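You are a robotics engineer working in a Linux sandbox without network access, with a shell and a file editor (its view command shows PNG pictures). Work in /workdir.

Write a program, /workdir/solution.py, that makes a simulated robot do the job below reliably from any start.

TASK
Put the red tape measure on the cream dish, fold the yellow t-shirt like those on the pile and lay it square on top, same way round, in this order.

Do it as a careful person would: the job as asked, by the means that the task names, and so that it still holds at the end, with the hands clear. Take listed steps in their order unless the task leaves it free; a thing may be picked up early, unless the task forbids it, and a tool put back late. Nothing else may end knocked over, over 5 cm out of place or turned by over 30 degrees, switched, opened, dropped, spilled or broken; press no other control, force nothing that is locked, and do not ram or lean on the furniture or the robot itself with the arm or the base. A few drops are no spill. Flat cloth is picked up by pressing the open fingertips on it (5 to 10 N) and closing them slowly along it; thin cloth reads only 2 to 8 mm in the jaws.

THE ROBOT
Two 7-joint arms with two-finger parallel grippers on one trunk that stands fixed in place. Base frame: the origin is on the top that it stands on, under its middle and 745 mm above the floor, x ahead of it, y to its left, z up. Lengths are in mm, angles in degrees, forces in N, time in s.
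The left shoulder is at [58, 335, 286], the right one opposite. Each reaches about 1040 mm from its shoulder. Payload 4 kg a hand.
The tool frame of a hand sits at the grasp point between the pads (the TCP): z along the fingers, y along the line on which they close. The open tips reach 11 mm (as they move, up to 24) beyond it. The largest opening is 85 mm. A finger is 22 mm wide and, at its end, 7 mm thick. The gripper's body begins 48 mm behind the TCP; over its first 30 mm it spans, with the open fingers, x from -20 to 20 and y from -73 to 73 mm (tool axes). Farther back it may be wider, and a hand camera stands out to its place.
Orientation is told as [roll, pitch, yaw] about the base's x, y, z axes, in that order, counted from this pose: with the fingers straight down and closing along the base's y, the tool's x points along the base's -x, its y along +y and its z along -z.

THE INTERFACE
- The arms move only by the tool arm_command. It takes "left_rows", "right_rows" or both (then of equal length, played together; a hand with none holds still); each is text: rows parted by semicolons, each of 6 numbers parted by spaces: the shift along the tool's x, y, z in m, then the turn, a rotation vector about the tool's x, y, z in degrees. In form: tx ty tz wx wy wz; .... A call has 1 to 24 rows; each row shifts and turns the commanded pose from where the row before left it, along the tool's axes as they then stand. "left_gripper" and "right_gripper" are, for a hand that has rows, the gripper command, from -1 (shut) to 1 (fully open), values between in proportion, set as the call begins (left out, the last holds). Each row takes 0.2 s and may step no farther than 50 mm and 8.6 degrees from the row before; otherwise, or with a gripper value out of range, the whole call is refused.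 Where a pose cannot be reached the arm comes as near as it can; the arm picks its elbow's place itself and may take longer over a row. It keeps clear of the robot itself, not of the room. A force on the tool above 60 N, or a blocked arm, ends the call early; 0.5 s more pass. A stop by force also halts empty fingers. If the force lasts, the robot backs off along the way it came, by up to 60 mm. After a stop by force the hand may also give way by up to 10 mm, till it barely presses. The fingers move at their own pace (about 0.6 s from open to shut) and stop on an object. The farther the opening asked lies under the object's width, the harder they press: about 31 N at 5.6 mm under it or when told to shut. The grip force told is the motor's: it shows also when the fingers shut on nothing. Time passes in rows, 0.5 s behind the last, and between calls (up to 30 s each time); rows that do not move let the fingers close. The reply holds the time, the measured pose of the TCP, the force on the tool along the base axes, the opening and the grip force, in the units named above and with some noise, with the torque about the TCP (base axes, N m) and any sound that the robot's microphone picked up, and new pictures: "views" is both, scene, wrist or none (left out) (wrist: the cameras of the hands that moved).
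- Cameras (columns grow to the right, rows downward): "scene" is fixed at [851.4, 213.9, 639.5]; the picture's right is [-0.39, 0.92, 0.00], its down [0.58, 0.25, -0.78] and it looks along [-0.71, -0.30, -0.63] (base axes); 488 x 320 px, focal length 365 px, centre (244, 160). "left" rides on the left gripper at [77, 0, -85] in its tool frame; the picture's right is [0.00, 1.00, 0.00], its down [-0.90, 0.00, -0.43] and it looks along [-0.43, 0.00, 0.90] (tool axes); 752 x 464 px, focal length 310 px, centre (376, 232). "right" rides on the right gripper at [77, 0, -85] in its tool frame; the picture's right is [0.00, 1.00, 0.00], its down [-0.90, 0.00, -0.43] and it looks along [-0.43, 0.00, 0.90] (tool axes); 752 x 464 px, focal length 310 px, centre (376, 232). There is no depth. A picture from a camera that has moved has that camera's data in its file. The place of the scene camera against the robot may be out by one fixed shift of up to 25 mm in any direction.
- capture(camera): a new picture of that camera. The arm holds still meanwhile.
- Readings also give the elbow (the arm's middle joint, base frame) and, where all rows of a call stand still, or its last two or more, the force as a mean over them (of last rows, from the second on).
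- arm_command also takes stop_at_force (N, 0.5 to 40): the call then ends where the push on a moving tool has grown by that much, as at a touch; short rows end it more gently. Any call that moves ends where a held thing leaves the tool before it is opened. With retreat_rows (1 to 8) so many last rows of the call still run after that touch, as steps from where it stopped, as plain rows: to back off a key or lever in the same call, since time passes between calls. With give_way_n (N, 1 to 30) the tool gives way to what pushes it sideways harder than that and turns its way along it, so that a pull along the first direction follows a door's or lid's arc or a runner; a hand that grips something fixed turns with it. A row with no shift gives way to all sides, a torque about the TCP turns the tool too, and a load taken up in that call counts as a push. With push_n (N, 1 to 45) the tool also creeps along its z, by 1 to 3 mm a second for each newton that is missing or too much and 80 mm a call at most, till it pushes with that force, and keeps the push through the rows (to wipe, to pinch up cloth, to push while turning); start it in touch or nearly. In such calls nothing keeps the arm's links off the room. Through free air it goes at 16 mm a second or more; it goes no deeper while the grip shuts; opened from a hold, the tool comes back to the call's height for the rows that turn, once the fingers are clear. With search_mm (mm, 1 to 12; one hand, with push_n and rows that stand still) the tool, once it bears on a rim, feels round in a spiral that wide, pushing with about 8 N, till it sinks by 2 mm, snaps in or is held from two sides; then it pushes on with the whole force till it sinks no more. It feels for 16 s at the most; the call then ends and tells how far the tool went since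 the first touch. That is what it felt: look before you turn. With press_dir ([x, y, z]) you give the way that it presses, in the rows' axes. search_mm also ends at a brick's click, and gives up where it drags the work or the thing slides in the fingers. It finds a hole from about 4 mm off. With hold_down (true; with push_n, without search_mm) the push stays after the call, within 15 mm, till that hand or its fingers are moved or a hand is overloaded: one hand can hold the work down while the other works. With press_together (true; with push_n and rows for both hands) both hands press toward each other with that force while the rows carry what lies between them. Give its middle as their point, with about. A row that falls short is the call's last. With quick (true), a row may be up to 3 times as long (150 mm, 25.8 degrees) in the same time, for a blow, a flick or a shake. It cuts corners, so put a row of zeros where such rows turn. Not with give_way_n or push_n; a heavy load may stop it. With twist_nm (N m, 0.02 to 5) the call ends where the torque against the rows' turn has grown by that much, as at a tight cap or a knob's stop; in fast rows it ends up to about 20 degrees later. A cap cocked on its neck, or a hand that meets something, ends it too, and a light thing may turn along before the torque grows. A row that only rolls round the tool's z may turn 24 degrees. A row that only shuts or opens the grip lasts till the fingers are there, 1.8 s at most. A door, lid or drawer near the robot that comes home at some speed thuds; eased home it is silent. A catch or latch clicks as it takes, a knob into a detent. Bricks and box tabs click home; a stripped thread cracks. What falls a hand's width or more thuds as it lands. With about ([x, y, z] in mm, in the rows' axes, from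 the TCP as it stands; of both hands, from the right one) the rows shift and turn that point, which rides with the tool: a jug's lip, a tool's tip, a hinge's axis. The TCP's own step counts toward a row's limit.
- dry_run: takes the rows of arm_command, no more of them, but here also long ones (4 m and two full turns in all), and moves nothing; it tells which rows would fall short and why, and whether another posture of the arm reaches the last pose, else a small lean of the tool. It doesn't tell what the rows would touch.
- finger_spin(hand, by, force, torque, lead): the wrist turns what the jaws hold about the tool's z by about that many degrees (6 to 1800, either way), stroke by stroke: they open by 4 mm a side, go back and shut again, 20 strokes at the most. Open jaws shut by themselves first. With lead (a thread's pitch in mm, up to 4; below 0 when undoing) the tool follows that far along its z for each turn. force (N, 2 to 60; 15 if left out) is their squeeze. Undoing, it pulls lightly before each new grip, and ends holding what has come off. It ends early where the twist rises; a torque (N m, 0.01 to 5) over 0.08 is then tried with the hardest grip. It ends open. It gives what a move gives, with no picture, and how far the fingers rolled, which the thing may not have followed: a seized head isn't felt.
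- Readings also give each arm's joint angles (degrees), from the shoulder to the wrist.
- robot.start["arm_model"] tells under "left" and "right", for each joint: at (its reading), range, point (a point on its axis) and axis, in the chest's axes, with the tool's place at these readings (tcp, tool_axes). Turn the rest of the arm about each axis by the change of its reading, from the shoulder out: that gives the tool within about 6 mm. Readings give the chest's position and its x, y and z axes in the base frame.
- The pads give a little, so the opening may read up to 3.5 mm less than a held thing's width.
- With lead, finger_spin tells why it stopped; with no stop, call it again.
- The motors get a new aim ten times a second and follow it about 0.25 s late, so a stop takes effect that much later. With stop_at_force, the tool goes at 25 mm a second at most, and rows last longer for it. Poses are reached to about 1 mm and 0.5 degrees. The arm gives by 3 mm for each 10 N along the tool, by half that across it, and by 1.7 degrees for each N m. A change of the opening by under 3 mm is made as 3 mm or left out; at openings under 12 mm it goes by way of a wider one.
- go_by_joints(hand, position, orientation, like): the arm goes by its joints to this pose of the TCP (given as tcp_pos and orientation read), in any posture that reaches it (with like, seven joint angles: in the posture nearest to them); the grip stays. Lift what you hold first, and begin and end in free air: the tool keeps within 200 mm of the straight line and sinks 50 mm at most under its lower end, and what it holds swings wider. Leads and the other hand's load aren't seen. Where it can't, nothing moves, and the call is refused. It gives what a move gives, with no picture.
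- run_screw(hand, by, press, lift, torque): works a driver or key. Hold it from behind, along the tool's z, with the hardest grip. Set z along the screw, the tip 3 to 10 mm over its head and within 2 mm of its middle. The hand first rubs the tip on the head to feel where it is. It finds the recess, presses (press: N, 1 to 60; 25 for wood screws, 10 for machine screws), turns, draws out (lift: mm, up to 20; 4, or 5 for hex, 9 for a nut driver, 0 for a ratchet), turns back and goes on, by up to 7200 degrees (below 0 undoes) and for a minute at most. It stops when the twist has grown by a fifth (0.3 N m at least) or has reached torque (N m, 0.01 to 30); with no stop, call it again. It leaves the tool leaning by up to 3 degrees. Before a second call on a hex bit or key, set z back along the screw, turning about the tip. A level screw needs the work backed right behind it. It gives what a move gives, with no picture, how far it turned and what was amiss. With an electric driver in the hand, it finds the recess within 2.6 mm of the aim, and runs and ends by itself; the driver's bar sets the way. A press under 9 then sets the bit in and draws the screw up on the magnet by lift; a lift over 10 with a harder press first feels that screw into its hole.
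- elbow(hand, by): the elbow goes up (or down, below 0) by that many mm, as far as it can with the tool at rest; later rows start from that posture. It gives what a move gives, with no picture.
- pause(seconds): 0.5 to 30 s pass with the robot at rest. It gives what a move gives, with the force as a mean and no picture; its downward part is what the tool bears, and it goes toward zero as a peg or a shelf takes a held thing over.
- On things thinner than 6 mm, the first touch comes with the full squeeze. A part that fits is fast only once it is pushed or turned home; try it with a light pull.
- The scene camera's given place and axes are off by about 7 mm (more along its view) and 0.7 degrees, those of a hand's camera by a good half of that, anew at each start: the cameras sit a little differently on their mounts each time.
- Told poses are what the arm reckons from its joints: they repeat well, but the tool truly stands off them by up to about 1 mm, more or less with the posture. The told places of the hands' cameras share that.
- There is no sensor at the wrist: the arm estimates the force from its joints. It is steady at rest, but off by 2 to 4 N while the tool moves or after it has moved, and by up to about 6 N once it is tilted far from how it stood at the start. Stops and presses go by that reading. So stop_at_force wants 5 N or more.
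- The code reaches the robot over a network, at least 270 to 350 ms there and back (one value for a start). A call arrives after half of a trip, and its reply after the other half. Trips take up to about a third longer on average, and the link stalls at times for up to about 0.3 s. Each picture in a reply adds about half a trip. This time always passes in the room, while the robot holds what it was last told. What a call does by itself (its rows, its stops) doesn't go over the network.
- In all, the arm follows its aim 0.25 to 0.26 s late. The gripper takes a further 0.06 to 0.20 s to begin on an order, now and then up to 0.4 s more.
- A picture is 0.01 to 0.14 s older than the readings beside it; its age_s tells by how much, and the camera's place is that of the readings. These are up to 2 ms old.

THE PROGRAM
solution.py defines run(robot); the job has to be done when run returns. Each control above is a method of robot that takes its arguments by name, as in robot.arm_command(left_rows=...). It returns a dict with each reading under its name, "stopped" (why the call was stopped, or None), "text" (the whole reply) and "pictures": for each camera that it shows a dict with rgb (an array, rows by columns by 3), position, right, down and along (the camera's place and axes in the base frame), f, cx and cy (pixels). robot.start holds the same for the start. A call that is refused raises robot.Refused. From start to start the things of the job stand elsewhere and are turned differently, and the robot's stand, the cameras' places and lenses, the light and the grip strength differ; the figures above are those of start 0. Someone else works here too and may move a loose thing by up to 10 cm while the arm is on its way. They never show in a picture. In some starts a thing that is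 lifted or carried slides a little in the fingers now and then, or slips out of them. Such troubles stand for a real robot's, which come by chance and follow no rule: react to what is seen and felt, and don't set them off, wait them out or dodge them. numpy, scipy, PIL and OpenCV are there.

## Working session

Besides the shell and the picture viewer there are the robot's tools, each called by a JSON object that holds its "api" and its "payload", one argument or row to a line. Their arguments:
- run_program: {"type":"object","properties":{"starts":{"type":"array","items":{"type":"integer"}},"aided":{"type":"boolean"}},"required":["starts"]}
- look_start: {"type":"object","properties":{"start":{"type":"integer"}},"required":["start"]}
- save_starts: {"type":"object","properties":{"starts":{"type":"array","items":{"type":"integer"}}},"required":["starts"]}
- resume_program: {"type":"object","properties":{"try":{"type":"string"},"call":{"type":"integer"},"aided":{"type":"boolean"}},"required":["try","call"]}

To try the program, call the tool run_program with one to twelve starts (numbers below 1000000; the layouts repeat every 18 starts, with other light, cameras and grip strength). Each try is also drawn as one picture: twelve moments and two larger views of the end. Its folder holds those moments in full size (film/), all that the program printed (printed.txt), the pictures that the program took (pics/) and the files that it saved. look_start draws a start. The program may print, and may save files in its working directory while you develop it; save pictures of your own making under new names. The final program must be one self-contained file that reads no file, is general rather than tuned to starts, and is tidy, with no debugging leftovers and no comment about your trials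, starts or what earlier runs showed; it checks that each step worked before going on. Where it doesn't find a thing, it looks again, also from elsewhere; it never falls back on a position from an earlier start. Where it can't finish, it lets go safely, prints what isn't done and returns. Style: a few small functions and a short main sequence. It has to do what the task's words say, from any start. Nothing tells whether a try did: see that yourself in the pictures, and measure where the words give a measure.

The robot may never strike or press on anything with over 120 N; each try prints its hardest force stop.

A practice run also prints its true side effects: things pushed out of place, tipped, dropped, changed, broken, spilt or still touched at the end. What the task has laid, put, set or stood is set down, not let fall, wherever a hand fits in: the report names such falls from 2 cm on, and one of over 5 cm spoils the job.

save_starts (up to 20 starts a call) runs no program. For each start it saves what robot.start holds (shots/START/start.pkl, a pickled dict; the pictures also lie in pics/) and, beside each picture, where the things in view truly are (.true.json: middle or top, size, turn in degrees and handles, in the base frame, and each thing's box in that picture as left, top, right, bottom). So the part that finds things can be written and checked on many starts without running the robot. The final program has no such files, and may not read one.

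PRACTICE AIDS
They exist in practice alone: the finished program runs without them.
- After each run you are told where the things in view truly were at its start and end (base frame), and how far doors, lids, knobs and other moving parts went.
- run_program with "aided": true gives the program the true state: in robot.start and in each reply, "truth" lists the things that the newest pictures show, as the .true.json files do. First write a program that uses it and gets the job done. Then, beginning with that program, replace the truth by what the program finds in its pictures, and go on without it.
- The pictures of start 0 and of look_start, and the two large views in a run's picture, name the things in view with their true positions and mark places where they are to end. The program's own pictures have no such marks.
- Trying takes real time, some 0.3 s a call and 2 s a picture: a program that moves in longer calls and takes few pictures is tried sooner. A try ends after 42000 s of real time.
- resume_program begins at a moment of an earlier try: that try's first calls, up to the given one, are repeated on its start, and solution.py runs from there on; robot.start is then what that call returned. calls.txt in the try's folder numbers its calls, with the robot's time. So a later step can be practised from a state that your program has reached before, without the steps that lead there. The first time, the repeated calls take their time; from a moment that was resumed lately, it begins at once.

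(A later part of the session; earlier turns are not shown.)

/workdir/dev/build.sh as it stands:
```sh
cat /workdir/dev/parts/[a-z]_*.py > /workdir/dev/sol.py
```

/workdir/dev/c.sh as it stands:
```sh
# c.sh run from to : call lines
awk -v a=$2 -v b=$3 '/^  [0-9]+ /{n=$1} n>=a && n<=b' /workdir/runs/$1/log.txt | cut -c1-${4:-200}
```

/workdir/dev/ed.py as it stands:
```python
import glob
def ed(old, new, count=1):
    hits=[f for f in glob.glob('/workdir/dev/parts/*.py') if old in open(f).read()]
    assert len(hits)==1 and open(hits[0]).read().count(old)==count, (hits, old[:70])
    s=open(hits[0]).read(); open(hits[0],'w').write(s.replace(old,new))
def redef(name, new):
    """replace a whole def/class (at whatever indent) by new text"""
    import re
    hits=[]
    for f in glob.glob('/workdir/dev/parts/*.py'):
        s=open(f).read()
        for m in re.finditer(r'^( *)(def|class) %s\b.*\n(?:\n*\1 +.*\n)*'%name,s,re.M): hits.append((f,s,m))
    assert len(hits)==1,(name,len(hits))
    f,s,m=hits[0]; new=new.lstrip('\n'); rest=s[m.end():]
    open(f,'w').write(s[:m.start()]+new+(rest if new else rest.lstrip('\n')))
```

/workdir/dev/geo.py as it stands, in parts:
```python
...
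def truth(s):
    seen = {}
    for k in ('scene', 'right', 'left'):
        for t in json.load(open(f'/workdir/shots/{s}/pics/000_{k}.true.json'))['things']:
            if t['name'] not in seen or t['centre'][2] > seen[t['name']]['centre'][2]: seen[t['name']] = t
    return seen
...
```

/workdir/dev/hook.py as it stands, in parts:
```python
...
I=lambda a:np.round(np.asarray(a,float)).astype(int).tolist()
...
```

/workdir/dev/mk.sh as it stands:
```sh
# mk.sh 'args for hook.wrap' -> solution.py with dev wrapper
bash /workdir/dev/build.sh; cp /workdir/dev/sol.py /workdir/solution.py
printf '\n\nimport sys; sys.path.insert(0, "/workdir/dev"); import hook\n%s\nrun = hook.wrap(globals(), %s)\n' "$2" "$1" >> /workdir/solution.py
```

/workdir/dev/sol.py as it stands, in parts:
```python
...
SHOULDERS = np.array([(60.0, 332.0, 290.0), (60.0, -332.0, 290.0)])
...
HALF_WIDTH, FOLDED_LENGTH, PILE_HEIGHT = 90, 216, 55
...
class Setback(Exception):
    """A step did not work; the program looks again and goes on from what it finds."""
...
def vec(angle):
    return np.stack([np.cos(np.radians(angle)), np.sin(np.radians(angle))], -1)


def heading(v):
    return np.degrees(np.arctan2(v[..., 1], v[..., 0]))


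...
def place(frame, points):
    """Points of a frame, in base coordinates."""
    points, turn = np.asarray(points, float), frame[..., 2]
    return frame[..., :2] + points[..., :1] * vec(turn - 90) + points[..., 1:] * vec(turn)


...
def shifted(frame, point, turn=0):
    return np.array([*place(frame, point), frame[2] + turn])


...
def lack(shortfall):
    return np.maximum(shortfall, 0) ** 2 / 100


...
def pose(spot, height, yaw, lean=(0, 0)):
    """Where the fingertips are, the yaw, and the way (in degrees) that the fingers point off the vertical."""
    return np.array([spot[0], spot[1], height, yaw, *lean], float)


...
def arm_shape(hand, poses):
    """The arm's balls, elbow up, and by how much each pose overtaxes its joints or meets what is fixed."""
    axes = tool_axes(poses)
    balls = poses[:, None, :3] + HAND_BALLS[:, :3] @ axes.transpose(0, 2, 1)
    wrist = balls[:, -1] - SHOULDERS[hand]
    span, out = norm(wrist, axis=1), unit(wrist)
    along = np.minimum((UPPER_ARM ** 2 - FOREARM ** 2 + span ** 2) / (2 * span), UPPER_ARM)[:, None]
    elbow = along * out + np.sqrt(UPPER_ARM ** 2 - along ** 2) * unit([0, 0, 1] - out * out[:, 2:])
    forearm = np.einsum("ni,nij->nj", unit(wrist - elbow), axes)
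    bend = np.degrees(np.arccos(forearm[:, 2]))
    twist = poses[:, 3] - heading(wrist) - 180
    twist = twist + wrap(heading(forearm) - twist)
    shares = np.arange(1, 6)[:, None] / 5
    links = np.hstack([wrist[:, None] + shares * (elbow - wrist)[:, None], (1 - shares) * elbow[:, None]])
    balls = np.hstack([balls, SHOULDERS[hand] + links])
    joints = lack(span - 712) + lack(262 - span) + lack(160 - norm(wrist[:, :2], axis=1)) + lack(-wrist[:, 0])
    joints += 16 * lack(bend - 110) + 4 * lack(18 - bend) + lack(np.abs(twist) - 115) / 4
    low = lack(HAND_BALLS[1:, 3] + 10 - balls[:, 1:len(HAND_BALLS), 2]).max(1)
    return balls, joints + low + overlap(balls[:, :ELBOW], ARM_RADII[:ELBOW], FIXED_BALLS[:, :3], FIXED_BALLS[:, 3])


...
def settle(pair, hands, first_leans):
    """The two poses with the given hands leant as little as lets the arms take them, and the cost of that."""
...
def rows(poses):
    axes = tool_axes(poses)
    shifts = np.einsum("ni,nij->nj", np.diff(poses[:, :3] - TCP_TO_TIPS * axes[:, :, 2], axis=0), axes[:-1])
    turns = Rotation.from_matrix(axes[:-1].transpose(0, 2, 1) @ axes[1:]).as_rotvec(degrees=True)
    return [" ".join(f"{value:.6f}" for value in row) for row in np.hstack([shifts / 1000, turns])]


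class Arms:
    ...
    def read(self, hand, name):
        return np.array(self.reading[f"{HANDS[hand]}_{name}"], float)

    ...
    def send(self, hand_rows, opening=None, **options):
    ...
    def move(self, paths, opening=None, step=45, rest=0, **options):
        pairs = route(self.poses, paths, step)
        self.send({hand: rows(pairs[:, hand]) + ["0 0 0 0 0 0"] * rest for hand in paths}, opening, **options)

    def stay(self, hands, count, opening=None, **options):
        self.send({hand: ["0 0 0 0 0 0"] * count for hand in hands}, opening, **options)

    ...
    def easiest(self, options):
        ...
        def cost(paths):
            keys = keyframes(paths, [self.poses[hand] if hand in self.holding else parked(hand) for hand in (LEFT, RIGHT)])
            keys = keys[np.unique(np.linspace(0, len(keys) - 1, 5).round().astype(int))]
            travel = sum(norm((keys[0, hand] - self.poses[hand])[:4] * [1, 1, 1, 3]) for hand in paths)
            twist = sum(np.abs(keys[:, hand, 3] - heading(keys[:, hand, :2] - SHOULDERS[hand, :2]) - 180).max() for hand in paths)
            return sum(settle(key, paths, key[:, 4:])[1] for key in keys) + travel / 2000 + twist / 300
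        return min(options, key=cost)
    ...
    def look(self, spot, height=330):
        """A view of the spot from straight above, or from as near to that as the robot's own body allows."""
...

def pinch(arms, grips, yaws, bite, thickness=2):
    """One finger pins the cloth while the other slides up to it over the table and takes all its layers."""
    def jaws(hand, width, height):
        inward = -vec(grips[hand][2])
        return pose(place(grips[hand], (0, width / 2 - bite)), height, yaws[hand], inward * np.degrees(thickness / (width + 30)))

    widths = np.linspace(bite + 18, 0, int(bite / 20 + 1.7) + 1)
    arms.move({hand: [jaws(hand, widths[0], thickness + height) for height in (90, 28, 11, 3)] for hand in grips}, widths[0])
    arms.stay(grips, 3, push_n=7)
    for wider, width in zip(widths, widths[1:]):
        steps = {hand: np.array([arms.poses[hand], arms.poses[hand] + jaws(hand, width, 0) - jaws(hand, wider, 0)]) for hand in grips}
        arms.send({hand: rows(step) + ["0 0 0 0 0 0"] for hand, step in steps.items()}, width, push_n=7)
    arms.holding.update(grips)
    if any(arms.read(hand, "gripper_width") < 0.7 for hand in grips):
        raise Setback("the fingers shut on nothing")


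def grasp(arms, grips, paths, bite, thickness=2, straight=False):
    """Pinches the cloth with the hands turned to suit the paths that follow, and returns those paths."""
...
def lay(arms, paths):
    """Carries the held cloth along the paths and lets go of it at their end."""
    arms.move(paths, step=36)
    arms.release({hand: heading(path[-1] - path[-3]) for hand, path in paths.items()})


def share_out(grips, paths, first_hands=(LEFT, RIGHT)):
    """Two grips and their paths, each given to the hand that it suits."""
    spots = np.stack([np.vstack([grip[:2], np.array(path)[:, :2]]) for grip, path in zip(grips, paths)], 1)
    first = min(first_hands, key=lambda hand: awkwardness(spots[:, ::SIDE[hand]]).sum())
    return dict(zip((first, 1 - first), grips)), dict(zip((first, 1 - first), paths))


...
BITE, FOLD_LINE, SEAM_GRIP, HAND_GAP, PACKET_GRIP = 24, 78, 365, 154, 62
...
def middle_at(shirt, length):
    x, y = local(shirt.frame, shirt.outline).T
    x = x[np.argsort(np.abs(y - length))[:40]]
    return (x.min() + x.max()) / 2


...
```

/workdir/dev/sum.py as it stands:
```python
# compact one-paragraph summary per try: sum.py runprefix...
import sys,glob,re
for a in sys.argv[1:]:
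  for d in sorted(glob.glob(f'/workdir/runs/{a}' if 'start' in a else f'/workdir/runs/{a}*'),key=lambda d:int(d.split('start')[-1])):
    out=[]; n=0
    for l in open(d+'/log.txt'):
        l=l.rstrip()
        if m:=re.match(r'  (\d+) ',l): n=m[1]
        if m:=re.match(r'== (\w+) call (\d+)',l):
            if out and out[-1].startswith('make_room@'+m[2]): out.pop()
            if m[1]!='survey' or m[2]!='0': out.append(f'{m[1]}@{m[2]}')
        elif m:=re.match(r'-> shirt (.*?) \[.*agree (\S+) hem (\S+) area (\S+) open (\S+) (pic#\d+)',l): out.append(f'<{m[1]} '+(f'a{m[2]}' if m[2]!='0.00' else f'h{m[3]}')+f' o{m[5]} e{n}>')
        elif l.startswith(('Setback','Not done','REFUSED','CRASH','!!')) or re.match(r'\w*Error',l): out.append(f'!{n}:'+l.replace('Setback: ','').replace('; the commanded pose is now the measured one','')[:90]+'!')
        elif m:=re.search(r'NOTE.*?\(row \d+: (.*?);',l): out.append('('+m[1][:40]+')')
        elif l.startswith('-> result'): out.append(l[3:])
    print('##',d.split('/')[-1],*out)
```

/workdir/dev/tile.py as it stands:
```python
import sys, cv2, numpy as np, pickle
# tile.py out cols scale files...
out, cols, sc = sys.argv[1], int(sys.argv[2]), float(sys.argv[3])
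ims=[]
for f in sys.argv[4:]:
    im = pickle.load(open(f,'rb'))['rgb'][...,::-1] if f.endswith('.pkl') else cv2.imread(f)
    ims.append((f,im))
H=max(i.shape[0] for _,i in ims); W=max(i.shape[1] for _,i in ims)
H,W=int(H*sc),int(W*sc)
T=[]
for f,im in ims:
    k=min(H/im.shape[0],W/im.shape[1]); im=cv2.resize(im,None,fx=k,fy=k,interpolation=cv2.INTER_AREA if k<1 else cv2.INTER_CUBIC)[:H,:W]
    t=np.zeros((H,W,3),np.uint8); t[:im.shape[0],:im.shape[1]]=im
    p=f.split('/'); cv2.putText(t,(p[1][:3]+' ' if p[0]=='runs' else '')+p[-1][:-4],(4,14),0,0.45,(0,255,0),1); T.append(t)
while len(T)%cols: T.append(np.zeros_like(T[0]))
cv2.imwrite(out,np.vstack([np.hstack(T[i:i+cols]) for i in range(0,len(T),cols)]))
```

View /workdir/dev/v.png

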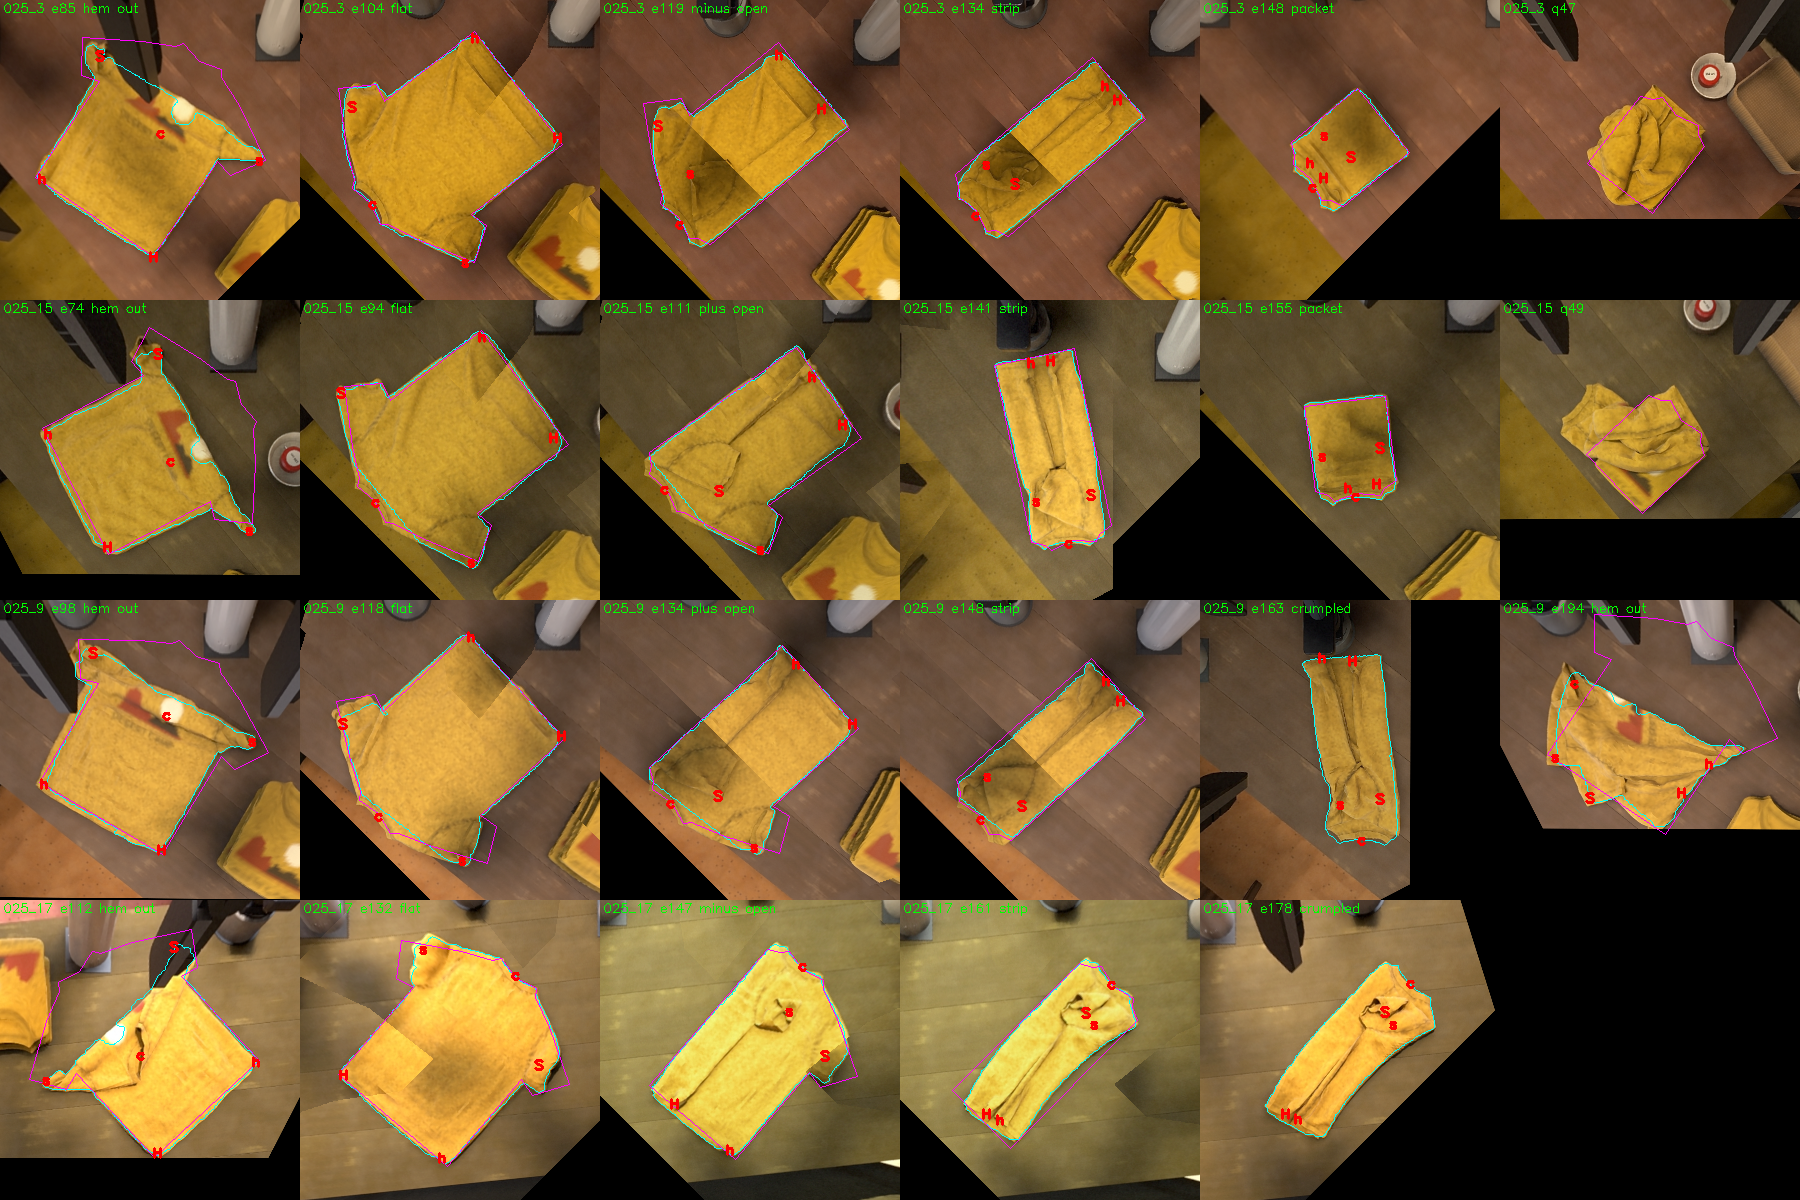

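```bash
cd /workdir/dev
python3 - <<'E'
from ed import *
ed("inward * np.degrees(thickness / (width + 30)))","inward * np.degrees(np.arctan2(thickness, width + 20)))")
E
cat >> hook.py <<'E'
def variant():
    """pops the next line of dev/queue.txt"""
    import fcntl
    with open('/workdir/dev/queue.txt','r+') as f:
        fcntl.flock(f,fcntl.LOCK_EX); ls=f.read().split('\n'); f.seek(0); f.truncate(); f.write('\n'.join(ls[1:]))
    return eval(ls[0])
def snap(job,cam='scene'):
    r=job.arms.robot; r.capture(camera=cam); t=r.truth['yellow t-shirt']
    print('-> snap pic#%d z hem/sleeve/neck'%r.npic,[round(c[2]) for c in [*t['own_corners'],t['neck']]])
def result(G,job):
    t=job.arms.robot.truth['yellow t-shirt']; c=G['local'](job.pile,np.array(t['corners']))
    print('-> result box',str(I(c)).replace(' ',''),'neck',I(G['local'](job.pile,np.array(t['neck']))),'own',str(I(G['local'](job.pile,np.array(t['own_corners'])))).replace(' ',''),'top',round(t['top_z']-job.table.z),'pic#%d'%job.arms.robot.npic)
E
cat > x1.py <<'E'
V = hook.variant()
def test(job):
    print(V)
    frame, pile, hang = job.shirt.frame, job.pile, FOLDED_LENGTH - PACKET_GRIP
    top = PILE_HEIGHT + V.get('top',18); tilt = np.degrees(np.arctan2(V['T'],20))
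    grips, paths = [], []
    for across in (HAND_GAP / 2, -HAND_GAP / 2):
        grips.append(shifted(frame, (middle_at(job.shirt, 70) + across, 22)))
        path = [pose(place(frame, (across, PACKET_GRIP + 0.7 * hang * (1 - np.cos(angle)))), 8 + (hang + 20) * np.sin(angle), frame[2] + 90, tilt * np.cos(angle) * vec(frame[2]))
                for angle in np.linspace(0, np.pi / 2, 8)[1:]]
        path.append(pose(path[-1], top + hang + 15, frame[2] + 90))
        path.append(pose(place(pile, (-across, FOLDED_LENGTH)), top + hang + 15, pile[2] + 90))
        paths.append(path + [pose(place(pile, (-across, FOLDED_LENGTH - (hang + 8) * np.sin(angle))), top + hang * np.cos(angle) ** 1.3,
                                  pile[2] + 90, V.get('end',40) * np.sin(angle) * vec(pile[2])) for angle in np.linspace(0, 1.57, 14)])
    paths = grasp(job.arms, *share_out(grips, paths, [job.plus_hand]), V['bite'], V['T'], straight=True)
    hook.snap(job); hook.snap(job,'left')
    job.arms.move({hand: path[:9] for hand, path in paths.items()}, step=32)
    hook.snap(job)
    lay(job.arms, {hand: path[9:] for hand, path in paths.items()})
    job.arms.look(place(pile, (0, FOLDED_LENGTH / 2))); hook.result(globals(),job); hook.snap(job)
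E
cat > queue.txt <<'E'
dict(st='025_start15/s155_lay_on_pile',T=17,bite=40)
dict(st='025_start3/s148_lay_on_pile',T=13,bite=40)
E
cd ..; bash dev/mk.sh 'resume=("/workdir/runs/"+V["st"]+".pkl",test)' "$(cat dev/x1.py)"
```

```text
(no output)
```

{"api": "resume_program", "payload": {
  "try": "025_start15",
  "call": 155,
  "aided": true
}}

```text
start 15: the program ran to its end; ended at 381 s after 9 calls; force stops 0; side effects: child tee is still touched; picture: runs/026_start15/film.png
truly, at the start (base frame, mm): red tape measure middle [295.0, 275.0, 1.0], turned -143.0 degrees; cream dish middle [311.0, 460.0, 2.0], turned 123.0 degrees; yellow t-shirt middle [130.0, -78.0, 16.0], its own corners (two of the hem, then the upper outer ends) [[123.0, -60.0, -8.0], [103.0, -124.0, -8.0], [91.0, -164.0, -4.0], [140.0, 21.0, -8.0]], the middle of its top edge [45.0, -155.0, -8.0], 24% lying open; folded yellow t-shirt middle [668.0, 324.0, 39.0]; shallow palm tray middle [425.0, 704.0, 13.0], turned 36.0 degrees; folded yellow t-shirt middle [665.0, 329.0, 20.0]; folded yellow t-shirt middle [665.0, 320.0, 0.0]
truly, at the end (base frame, mm): red tape measure middle [307.0, 454.0, 6.0], turned -143.0 degrees; cream dish middle [311.0, 460.0, 2.0], turned 123.0 degrees; yellow t-shirt middle [394.0, 78.0, 4.0], its own corners (two of the hem, then the upper outer ends) [[480.0, 66.0, 25.0], [464.0, 142.0, 3.0], [428.0, 21.0, -3.0], [395.0, 142.0, 2.0]], the middle of its top edge [505.0, 102.0, -8.0], 25% lying open; folded yellow t-shirt middle [665.0, 320.0, 0.0]; folded yellow t-shirt middle [665.0, 329.0, 20.0]; folded yellow t-shirt middle [668.0, 324.0, 39.0]
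```

```bash
cd /workdir; cut -c1-200 runs/026*/log.txt
```

```text
{'st': '025_start15/s155_lay_on_pile', 'T': 17, 'bite': 40}
  156 t=370  l:[432,154,226][0,0,-106] F[-2,0,2] w85.3 q[32,19,8,-97] r:[448,-56,223][0,0,-98] F[2,0,0] w85.3 q[27,28,-13,41] 
  157 t=372  l:[447,169,204][-1,-4,-83] F[-2,1,0] w85.3 q[29,20,13,-109] r:[465,13,201][0,0,-83] F[0,-1,-1] w85.3 q[31,36,-16,49] 
  158 pic#1 left
  159 pic#2 right
  160 t=376  l:[419,166,33][4,-4,-83] F[-1,-2,2] w58.0 q[35,35,16,-87] r:[434,11,33][12,0,-83] F[1,0,0] w58.4 q[38,43,-12,20] 
  161 t=377  l:[418,166,29][4,-4,-83] F[-1,-2,2] w58.0 q[34,36,16,-87] r:[436,11,25][12,0,-83] F[1,1,2] w58.4 q[39,44,-12,19] push_n 
  162 t=379  l:[426,166,28][8,-4,-83] F[-2,-1,1] w38.4 q[35,36,14,-86] r:[444,12,26][16,0,-83] F[-1,1,4] w38.4 q[43,43,-7,15] push_n 
  163 t=380  l:[433,167,26][16,-4,-84] F[-2,-2,1] w18.9 q[33,36,8,-85] r:[450,13,25][23,0,-82] F[0,1,5] w18.5 q[57,43,10,2] push_n 
REFUSED arm_command row 1 steps farther than a row can; nothing moved
CRASH Traceback (most recent call last):
  File "/workdir/dev/hook.py", line 65, in run
    path,f=resume; job=G['Job'](Spy(robot,G,int(os.path.basename(path)[1:4]))); restore(G,job,pickle.load(open(path,'rb'))); job.arms.take(robot.start); f(job)
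                                                                                                                                                         ~^^^^^
  File "solution.py", line 1234, in test
    paths = grasp(job.arms, *share_out(grips, paths, [job.plus_hand]), V['bite'], V['T'], straight=True)
  File "solution.py", line 697, in grasp
    pinch(arms, found, yaws, bite, thickness)
    ~~~~~^^^^^^^^^^^^^^^^^^^^^^^^^^^^^^^^^^^^
  File "solution.py", line 686, in pinch
    arms.send({hand: rows(step) + ["0 0 0 0 0 0"] for hand, step in steps.items()}, width, push_n=7)
    ~~~~~~~~~^^^^^^^^^^^^^^^^^^^^^^^^^^^^^^^^^^^^^^^^^^^^^^^^^^^^^^^^^^^^^^^^^^^^^^^^^^^^^^^^^^^^^^^
  File "solution.py", line 568, in send
    self.take(self.robot.arm_command(**call, **options))
              ~~~~~~~~~~~~~~~~~~~~~~^^^^^^^^^^^^^^^^^^^
  File "/workdir/dev/hook.py", line 15, in call
    try: r=getattr(s.r,name)(**kw)
           ~~~~~~~~~~~~~~~~~^^^^^^
           ~~~~~~~~~~~~^^
Refused: row 1 steps farther than a row can; nothing moved

END
```

```bash
cd /workdir/dev; python3 - <<'E'
from ed import *
redef('pinch','''
def pinch(arms, grips, yaws, bite, thickness=2):
    """One finger pins the cloth while the other slides up to it over the table and takes all its layers."""
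    def jaws(hand, width, height=0):
        tilt = -vec(grips[hand][2]) * np.degrees(np.arctan2(thickness, width + 20))
        return pose(place(grips[hand], (0, width / 2 - bite)), thickness / 2 + height, yaws[hand], tilt)

    widths = np.linspace(bite + 18, 0, int(bite / 20 + 1.7) + 1)
    arms.move({hand: [jaws(hand, widths[0], height) for height in (90, 28, 10, 1)] for hand in grips}, widths[0])
    arms.stay(grips, 4, push_n=7)
    for wider, width in zip(widths, widths[1:]):
        steps = {hand: arms.poses[hand] + np.linspace(0, jaws(hand, width) - jaws(hand, wider), 4) for hand in grips}
        arms.send({hand: rows(step) for hand, step in steps.items()}, width, push_n=7)
    arms.holding.update(grips)
    if any(arms.read(hand, "gripper_width") < 0.7 for hand in grips):
        raise Setback("the fingers shut on nothing")
''')
ed("lack(np.abs(twist) - 115) / 4","lack(np.abs(twist) - 140) / 4")
ed('''            twist = sum(np.abs(keys[:, hand, 3] - heading(keys[:, hand, :2] - SHOULDERS[hand, :2]) - 180).max() for hand in paths)
            return sum(settle(key, paths, key[:, 4:])[1] for key in keys) + travel / 2000 + twist / 300''',
'''            twist = np.abs(keys[..., 3] - heading(keys[..., :2] - SHOULDERS[:, :2]) - 180)[:, list(paths)].max(0)
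            return sum(settle(key, paths, key[:, 4:])[1] for key in keys) + travel / 2000 + sum(twist / 300 + lack(twist - 100))''')
E
cat > queue.txt <<'E'
dict(st='025_start15/s155_lay_on_pile',T=17,bite=40)
dict(st='025_start15/s155_lay_on_pile',T=13,bite=40,end=25)
E
cd ..; bash dev/mk.sh 'resume=("/workdir/runs/"+V["st"]+".pkl",test)' "$(cat dev/x1.py)"
```

```text
(no output)
```

{"api": "resume_program", "payload": {
  "try": "025_start15",
  "call": 155,
  "aided": true
}}

```text
start 15: the program ran to its end; ended at 384 s after 12 calls; force stops 0; side effects: child tee is still touched; picture: runs/027_start15/film.png
truly, at the start (base frame, mm): red tape measure middle [295.0, 275.0, 1.0], turned -143.0 degrees; cream dish middle [311.0, 460.0, 2.0], turned 123.0 degrees; yellow t-shirt middle [130.0, -78.0, 16.0], its own corners (two of the hem, then the upper outer ends) [[123.0, -60.0, -8.0], [103.0, -124.0, -8.0], [91.0, -164.0, -4.0], [140.0, 21.0, -8.0]], the middle of its top edge [45.0, -155.0, -8.0], 24% lying open; folded yellow t-shirt middle [668.0, 324.0, 39.0]; shallow palm tray middle [425.0, 704.0, 13.0], turned 36.0 degrees; folded yellow t-shirt middle [665.0, 329.0, 20.0]; folded yellow t-shirt middle [665.0, 320.0, 0.0]
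truly, at the end (base frame, mm): red tape measure middle [307.0, 454.0, 6.0], turned -143.0 degrees; cream dish middle [311.0, 460.0, 2.0], turned 123.0 degrees; yellow t-shirt middle [409.0, 84.0, 4.0], its own corners (two of the hem, then the upper outer ends) [[485.0, 59.0, 32.0], [470.0, 149.0, 17.0], [441.0, 24.0, -3.0], [418.0, 149.0, -3.0]], the middle of its top edge [525.0, 100.0, -8.0], 25% lying open; folded yellow t-shirt middle [665.0, 320.0, 0.0]; folded yellow t-shirt middle [665.0, 329.0, 20.0]; folded yellow t-shirt middle [668.0, 324.0, 39.0]
```

{"api": "resume_program", "payload": {
  "try": "025_start15",
  "call": 155,
  "aided": true
}}

```text
start 15: the program ran to its end; ended at 382 s after 9 calls; force stops 0; side effects: child tee is still touched; picture: runs/028_start15/film.png
truly, at the start (base frame, mm): red tape measure middle [295.0, 275.0, 1.0], turned -143.0 degrees; cream dish middle [311.0, 460.0, 2.0], turned 123.0 degrees; yellow t-shirt middle [130.0, -78.0, 16.0], its own corners (two of the hem, then the upper outer ends) [[123.0, -60.0, -8.0], [103.0, -124.0, -8.0], [91.0, -164.0, -4.0], [140.0, 21.0, -8.0]], the middle of its top edge [45.0, -155.0, -8.0], 24% lying open; folded yellow t-shirt middle [668.0, 324.0, 39.0]; shallow palm tray middle [425.0, 704.0, 13.0], turned 36.0 degrees; folded yellow t-shirt middle [665.0, 329.0, 20.0]; folded yellow t-shirt middle [665.0, 320.0, 0.0]
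truly, at the end (base frame, mm): red tape measure middle [307.0, 454.0, 6.0], turned -143.0 degrees; cream dish middle [311.0, 460.0, 2.0], turned 123.0 degrees; yellow t-shirt middle [408.0, 86.0, 5.0], its own corners (two of the hem, then the upper outer ends) [[496.0, 55.0, 35.0], [479.0, 147.0, 34.0], [436.0, 25.0, 2.0], [416.0, 152.0, 1.0]], the middle of its top edge [523.0, 97.0, -8.0], 25% lying open; folded yellow t-shirt middle [665.0, 320.0, 0.0]; folded yellow t-shirt middle [668.0, 324.0, 39.0]; folded yellow t-shirt middle [665.0, 329.0, 20.0]
```

```bash
cd /workdir; cut -c1-200 runs/027*/log.txt | grep -v ' pic#[0-9]* [lrs]'; cut -c1-200 runs/028*/log.txt | grep -E 'push|->|Err'; python3 dev/tile.py dev/v.png 5 0.5 $(ls runs/027*/pics/*.png | tail -5) $(ls runs/028*/pics/*.png | tail -5)
```

```text
{'st': '025_start15/s155_lay_on_pile', 'T': 17, 'bite': 40}
  156 t=369  l:[431,155,226][0,0,-105] F[-2,0,2] w85.3 q[32,18,8,-97] r:[449,-54,222][0,0,-98] F[1,0,0] w85.3 q[27,28,-13,41] 
  157 t=372  l:[447,168,204][0,0,-83] F[-1,0,1] w85.3 q[32,21,14,-114] r:[466,13,201][0,0,-83] F[0,0,0] w85.3 q[31,36,-16,49] 
  160 t=375  l:[418,164,24][7,1,-83] F[0,0,2] w58.0 q[37,37,11,-120] r:[433,12,24][12,0,-83] F[1,1,3] w58.4 q[44,43,-4,28] 
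  161 t=377  l:[418,164,21][7,1,-83] F[-1,0,6] w58.4 q[36,37,11,-120] r:[433,12,22][12,0,-83] F[-1,1,7] w58.8 q[44,43,-4,28] push_n 
  162 t=379  l:[425,164,24][10,1,-83] F[-3,-1,9] w39.3 q[40,37,14,-121] r:[440,14,22][16,0,-82] F[-2,1,5] w39.7 q[48,43,1,24] push_n 
  163 t=380  l:[431,165,25][18,1,-83] F[-2,-2,6] w17.2 q[48,38,21,-124] r:[448,14,22][23,1,-82] F[-1,1,5] w18.9 q[61,44,16,15] push_n 
  164 t=382  l:[434,166,22][35,1,-82] F[0,-2,5] w4.0 q[67,48,31,-129] r:[451,15,20][40,0,-82] F[-2,2,9] w4.4 q[91,59,48,6] push_n 
-> snap pic#3 z hem/sleeve/neck [31, 16, -4, -4, -8]
-> snap pic#4 z hem/sleeve/neck [31, 16, -4, -4, -8]
  167 t=384  l:[434,166,22][35,1,-82] F[0,-3,4] w4.0 q[67,48,31,-129] r:[451,15,22][40,0,-82] F[0,2,2] w4.4 q[91,58,48,6] STOP stopped in row 1 (left hand): the arm was blocked (arm near the other arm
CRASH Traceback (most recent call last):
  File "/workdir/dev/hook.py", line 65, in run
    path,f=resume; job=G['Job'](Spy(robot,G,int(os.path.basename(path)[1:4]))); restore(G,job,pickle.load(open(path,'rb'))); job.arms.take(robot.start); f(job)
                                                                                                                                                         ~^^^^^
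  File "solution.py", line 1236, in test
    job.arms.move({hand: path[:9] for hand, path in paths.items()}, step=32)
    ~~~~~~~~~~~~~^^^^^^^^^^^^^^^^^^^^^^^^^^^^^^^^^^^^^^^^^^^^^^^^^^^^^^^^^^^
  File "solution.py", line 580, in move
    self.send({hand: rows(pairs[:, hand]) + ["0 0 0 0 0 0"] * rest for hand in paths}, opening, **options)
    ~~~~~~~~~^^^^^^^^^^^^^^^^^^^^^^^^^^^^^^^^^^^^^^^^^^^^^^^^^^^^^^^^^^^^^^^^^^^^^^^^^^^^^^^^^^^^^^^^^^^^^
  File "solution.py", line 574, in send
    raise Setback(self.reading["stopped"])
<run_path>.Setback: stopped in row 1 (left hand): the arm was blocked (arm near the other arm); the commanded pose is now the measured one

END
  161 t=377  l:[417,164,21][6,1,-82] F[-1,0,7] w58.4 q[37,37,11,-119] r:[435,12,21][9,0,-83] F[-1,1,7] w58.8 q[41,44,-7,32] push_n 
  162 t=378  l:[426,164,23][9,1,-83] F[-4,-1,9] w39.3 q[38,37,13,-120] r:[443,14,24][12,1,-83] F[-2,0,9] w37.6 q[44,44,-4,30] push_n 
  163 t=380  l:[433,165,24][15,1,-83] F[-3,-1,6] w19.1 q[45,37,18,-122] r:[449,15,25][18,1,-83] F[-1,0,7] w19.5 q[52,43,5,23] push_n 
  164 t=381  l:[442,170,28][30,0,-81] F[7,6,2] w4.0 q[60,43,29,-127] r:[450,20,24][32,1,-82] F[-9,7,-4] w5.2 q[79,50,36,9] push_n STOP stopped in row 3 (right hand): the arm was blocked (upper arm on 
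    arms.send({hand: rows(step) for hand, step in steps.items()}, width, push_n=7)
```

View /workdir/dev/v.png

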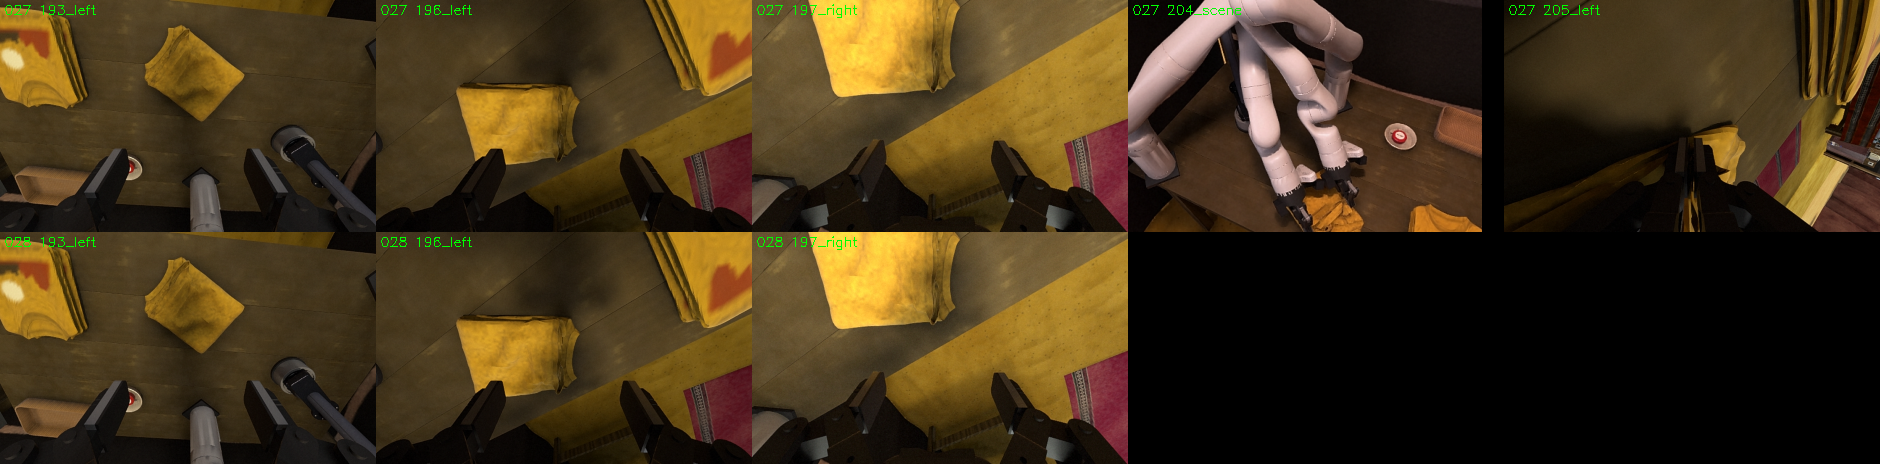

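```bash
cd /workdir/dev; sed -i 's/grips.append(shifted(frame, (middle_at(job.shirt, 70) + across, 22)))/grips.append(shifted(frame, (middle_at(job.shirt, 70) + across, 22), 180))/' x1.py parts/h_steps.py
cat > queue.txt <<'E'
dict(st='025_start15/s155_lay_on_pile',T=9,bite=40,end=20)
dict(st='025_start15/s155_lay_on_pile',T=13,bite=40,end=35)
E
cd ..; bash dev/mk.sh 'resume=("/workdir/runs/"+V["st"]+".pkl",test)' "$(cat dev/x1.py)"
```

```text
(no output)
```

{"api": "resume_program", "payload": {
  "try": "025_start15",
  "call": 155,
  "aided": true
}}

```text
start 15: the program ran to its end; ended at 381 s after 9 calls; force stops 0; side effects: child tee is still touched; picture: runs/029_start15/film.png
truly, at the start (base frame, mm): red tape measure middle [295.0, 275.0, 1.0], turned -143.0 degrees; cream dish middle [311.0, 460.0, 2.0], turned 123.0 degrees; yellow t-shirt middle [130.0, -78.0, 16.0], its own corners (two of the hem, then the upper outer ends) [[123.0, -60.0, -8.0], [103.0, -124.0, -8.0], [91.0, -164.0, -4.0], [140.0, 21.0, -8.0]], the middle of its top edge [45.0, -155.0, -8.0], 24% lying open; folded yellow t-shirt middle [668.0, 324.0, 39.0]; shallow palm tray middle [425.0, 704.0, 13.0], turned 36.0 degrees; folded yellow t-shirt middle [665.0, 329.0, 20.0]; folded yellow t-shirt middle [665.0, 320.0, 0.0]
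truly, at the end (base frame, mm): cream dish middle [311.0, 460.0, 2.0], turned 123.0 degrees; yellow t-shirt middle [363.0, 78.0, 4.0], its own corners (two of the hem, then the upper outer ends) [[460.0, 71.0, 2.0], [452.0, 135.0, -5.0], [391.0, 18.0, 7.0], [372.0, 143.0, 4.0]], the middle of its top edge [473.0, 88.0, -7.0], 25% lying open; folded yellow t-shirt middle [665.0, 320.0, 0.0]; folded yellow t-shirt middle [665.0, 329.0, 20.0]; folded yellow t-shirt middle [668.0, 324.0, 39.0]
```

{"api": "resume_program", "payload": {
  "try": "025_start15",
  "call": 155,
  "aided": true
}}

```text
start 15: the program ran to its end; ended at 381 s after 9 calls; force stops 0; side effects: child tee is still touched; picture: runs/030_start15/film.png
truly, at the start (base frame, mm): red tape measure middle [295.0, 275.0, 1.0], turned -143.0 degrees; cream dish middle [311.0, 460.0, 2.0], turned 123.0 degrees; yellow t-shirt middle [130.0, -78.0, 16.0], its own corners (two of the hem, then the upper outer ends) [[123.0, -60.0, -8.0], [103.0, -124.0, -8.0], [91.0, -164.0, -4.0], [140.0, 21.0, -8.0]], the middle of its top edge [45.0, -155.0, -8.0], 24% lying open; folded yellow t-shirt middle [668.0, 324.0, 39.0]; shallow palm tray middle [425.0, 704.0, 13.0], turned 36.0 degrees; folded yellow t-shirt middle [665.0, 329.0, 20.0]; folded yellow t-shirt middle [665.0, 320.0, 0.0]
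truly, at the end (base frame, mm): cream dish middle [311.0, 460.0, 2.0], turned 123.0 degrees; yellow t-shirt middle [355.0, 78.0, 5.0], its own corners (two of the hem, then the upper outer ends) [[452.0, 68.0, -3.0], [442.0, 134.0, -5.0], [382.0, 17.0, 8.0], [364.0, 141.0, 5.0]], the middle of its top edge [464.0, 87.0, -7.0], 24% lying open; folded yellow t-shirt middle [665.0, 320.0, 0.0]; folded yellow t-shirt middle [665.0, 329.0, 20.0]; folded yellow t-shirt middle [668.0, 324.0, 39.0]
```

```bash
cd /workdir; for r in 029 030; do cut -c1-200 runs/$r*/log.txt | grep -E 'push|->|Err|STOP|NOTE'; done; python3 dev/tile.py dev/v.png 4 0.6 $(ls runs/029*/pics/*.png | tail -4) $(ls runs/030*/pics/*.png | tail -4)
```

```text
  161 t=377  l:[469,170,15][-6,0,-83] F[-1,0,4] w58.0 q[25,45,9,-104] r:[483,17,13][-6,0,-83] F[2,0,6] w58.8 q[29,56,-15,52] push_n 
  162 t=378  l:[462,169,17][-8,0,-83] F[-1,0,7] w39.7 q[25,45,9,-103] r:[477,17,16][-8,0,-83] F[2,0,8] w39.7 q[29,56,-16,52] push_n 
  163 t=380  l:[455,168,19][-12,0,-83] F[-1,1,7] w17.2 q[24,46,8,-103] r:[470,16,19][-12,0,-83] F[3,1,9] w17.2 q[28,58,-17,54] push_n 
  164 t=381  l:[450,168,19][-24,0,-83] F[0,2,7] w0.0 q[20,52,7,-102] r:[464,15,18][-24,0,-83] F[2,-1,6] w1.7 q[26,65,-19,57] push_n 
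  161 t=377  l:[469,171,15][-9,0,-83] F[-1,0,6] w58.4 q[24,46,9,-103] r:[485,17,14][-9,0,-83] F[2,0,7] w58.8 q[29,57,-16,53] push_n 
  162 t=378  l:[464,169,18][-12,0,-83] F[2,1,9] w39.7 q[24,47,9,-103] r:[480,17,18][-11,0,-83] F[5,2,8] w39.3 q[28,58,-16,54] push_n 
  163 t=380  l:[457,169,18][-18,0,-83] F[1,2,7] w19.5 q[22,49,8,-102] r:[472,16,18][-17,0,-83] F[4,0,9] w19.5 q[27,61,-18,56] push_n 
  164 t=381  l:[451,168,16][-33,0,-83] F[0,2,5] w0.0 q[18,59,6,-101] r:[466,15,14][-32,0,-83] F[1,-2,4] w0.0 q[26,73,-20,60] push_n 
```

View /workdir/dev/v.png

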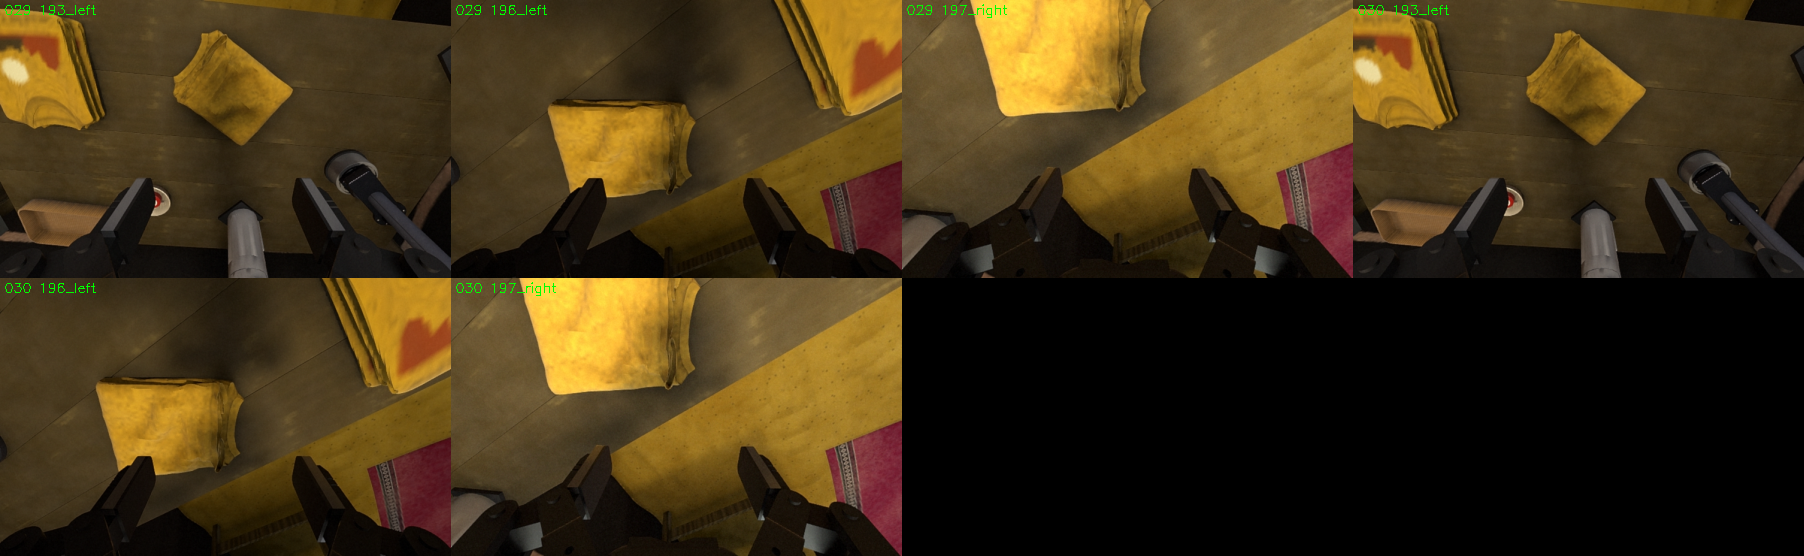

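```bash
cd /workdir
cut -c1-190 runs/021*/log.txt | head -24; grep -n -A22 "def scoop" runs/021*/solution.py dev/base.py | cut -c1-200 | head -40; bash dev/c.sh 025_start15 144 151 150
```

```text
    pic 1 half [[477, -95, 7], [565, -29, 19], [429, -23, 11], [486, 17, 11], [524, -66, -2]] 0.28 41.0
fit [354, 52] 132.47785051508438 0.7048611111111112
[   13  253.8] go l: [566, -6, 30, 223, -4, 4] z=30.2 F=[-1.1, 3.6, 0.6] w=62.4 r: [452, -111, 30, -138, -4, 4] z=29.6 F=[0.4, 0.2, -0.4] w=62.4 
[   38  255.4] go l: [566, -6, 20, 223, -4, 4] z=20.0 F=[-1.6, 1.1, 4.5] w=62.9 r: [451, -109, 19, -138, -4, 5] z=18.9 F=[0.5, 0.0, 6.9] w=63.7 
    pic 2 down [[477, -95, 7], [566, -25, 19], [429, -24, 10], [486, 17, 10], [524, -66, -2]] 0.28 40.0
[   72  257.5] go l: [560, 0, 23, 222, -5, 6] z=23.2 F=[-1.2, 1.8, 10.2] w=42.9 r: [446, -102, 24, -137, -5, 6] z=24.2 F=[-1.4, -1.0, 13.8] w=35.1 
    pic 3 shut [[479, -95, 7], [563, -23, 15], [431, -25, 10], [488, 16, 10], [526, -67, -2]] 0.27 39.0
[  117  259.8] go l: [555, 5, 25, 222, -8, 9] z=24.7 F=[-3.0, 4.3, 9.2] w=26.5 r: [443, -99, 24, -138, -8, 9] z=24.5 F=[0.2, -2.4, 9.0] w=26.5 
    pic 4 shut [[469, -89, 12], [552, -11, 13], [430, -24, 11], [487, 16, 10], [519, -57, 10]] 0.26 39.0
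[  161  262.1] go l: [548, 14, 28, 222, -10, 11] z=27.5 F=[-0.4, 1.9, 10.6] w=8.9 r: [435, -89, 28, -137, -10, 11] z=27.6 F=[-0.9, -0.1, 11.5] w=8.1 
    pic 5 shut [[454, -75, 24], [540, 3, 20], [427, -19, 11], [484, 20, 9], [503, -43, 14]] 0.24 39.0
[  219  265.6] go l: [468, 100, 193, 223, -2, -2] z=192.6 F=[-0.3, 1.5, 0.3] w=8.1 r: [355, -6, 193, -138, 2, 2] z=193.3 F=[0.6, -0.5, 0.6] w=6.8 
    pic 6 hang [[375, 9, 192], [460, 88, 186], [390, 19, 104], [429, 80, 117], [425, 41, 181]] 0.08 201.0
[  298  271.2] go l: [843, 220, 256, 208, 23, -5] z=256.2 F=[-3.8, 1.7, 1.2] w=7.6 r: [707, 147, 248, -151, 21, 16] z=248.5 F=[-0.4, 0.6, -0.5] w=6.8 
    pic 7 hang [[730, 157, 257], [835, 210, 246], [763, 165, 157], [815, 210, 187], [791, 177, 243]] 0.1 268.0
[  412  276.5] go l: [765, 362, 91, 209, 7, -19] z=90.7 F=[-1.6, 2.6, 4.4] w=8.1 r: [632, 289, 91, -152, 31, 10] z=90.7 F=[0.2, 2.5, 2.4] w=6.8 
    pic 8 laid [[651, 300, 102], [755, 352, 86], [707, 248, 87], [740, 317, 56], [712, 316, 91]] 0.2 108.0
[  452  279.5] go l: [765, 362, 91, 209, 7, -19] z=90.8 F=[-2.1, 2.3, 2.9] w=24.8 r: [632, 289, 90, -152, 31, 10] z=89.9 F=[0.0, 1.6, 2.0] w=24.8 
[  472  281.9] go l: [737, 416, 182, 209, 7, -19] z=182.4 F=[-1.5, 2.1, 2.3] w=24.8 r: [603, 343, 182, -152, 34, 17] z=181.8 F=[-1.0, 1.2, 1.1] w=24.8 
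[  475  286.4] go r: [399, -198, 301, -170, 0, 0] z=300.7 F=[-0.4, -0.7, -0.4] w=24.8 
[  477  289.7] go l: [741, 264, 259, 120, 6, -1] z=259.1 F=[-1.3, 2.2, 1.9] w=85.3 
    pic 9 pile [[639, 346, 86], [720, 404, 78], [705, 254, 87], [741, 319, 56], [683, 363, 76]] 0.26 103.0
[  480  292.9] go l: [632, 109, 108, 60, 13, 22] z=108.2 F=[-0.7, 1.8, 1.6] w=85.3 
    pic 10 side [[639, 346, 86], [720, 404, 78], [705, 254, 87], [741, 319, 56], [683, 363, 76]] 0.26 103.0
  144 pic#43 left
  145 pic#44 right
  146 t=343  l:[64,90,22][1,-6,102] F[-3,4,0] w50.4 q[78,34,-12,-30] r:[92,-63,22][10,-3,101] F[2,-4,1] w50.0 q[64,34,-10,-129] 
  147 t=345  l:[64,90,17][1,-6,102] F[-3,4,3] w50.4 q[79,34,-11,-30] r:[92,-63,19][10,-2,101] F[2,-4,2] w50.0 q[64,35,-10,-129] push_n 
  148 t=346  l:[71,92,18][-1,-6,102] F[-3,5,6] w33.6 q[80,34,-9,-30] r:[99,-61,19][9,-2,102] F[0,-5,1] w34.0 q[65,34,-8,-129] push_n 
  149 t=347  l:[79,93,18][-3,-6,102] F[-2,3,8] w15.5 q[83,34,-6,-32] r:[107,-60,19][6,-3,102] F[0,-5,5] w16.8 q[68,34,-6,-130] push_n 
  150 t=349  l:[85,94,18][-8,-6,102] F[-3,3,4] w6.7 q[91,34,0,-36] r:[113,-58,18][2,-2,102] F[1,-5,4] w2.3 q[75,33,-1,-133] push_n 
  151 t=354  l:[411,159,30][0,0,102] F[-2,0,4] w3.6 q[19,38,-10,38] r:[442,10,29][0,-3,102] F[0,1,1] w2.3 q[44,46,6,-109] 
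```

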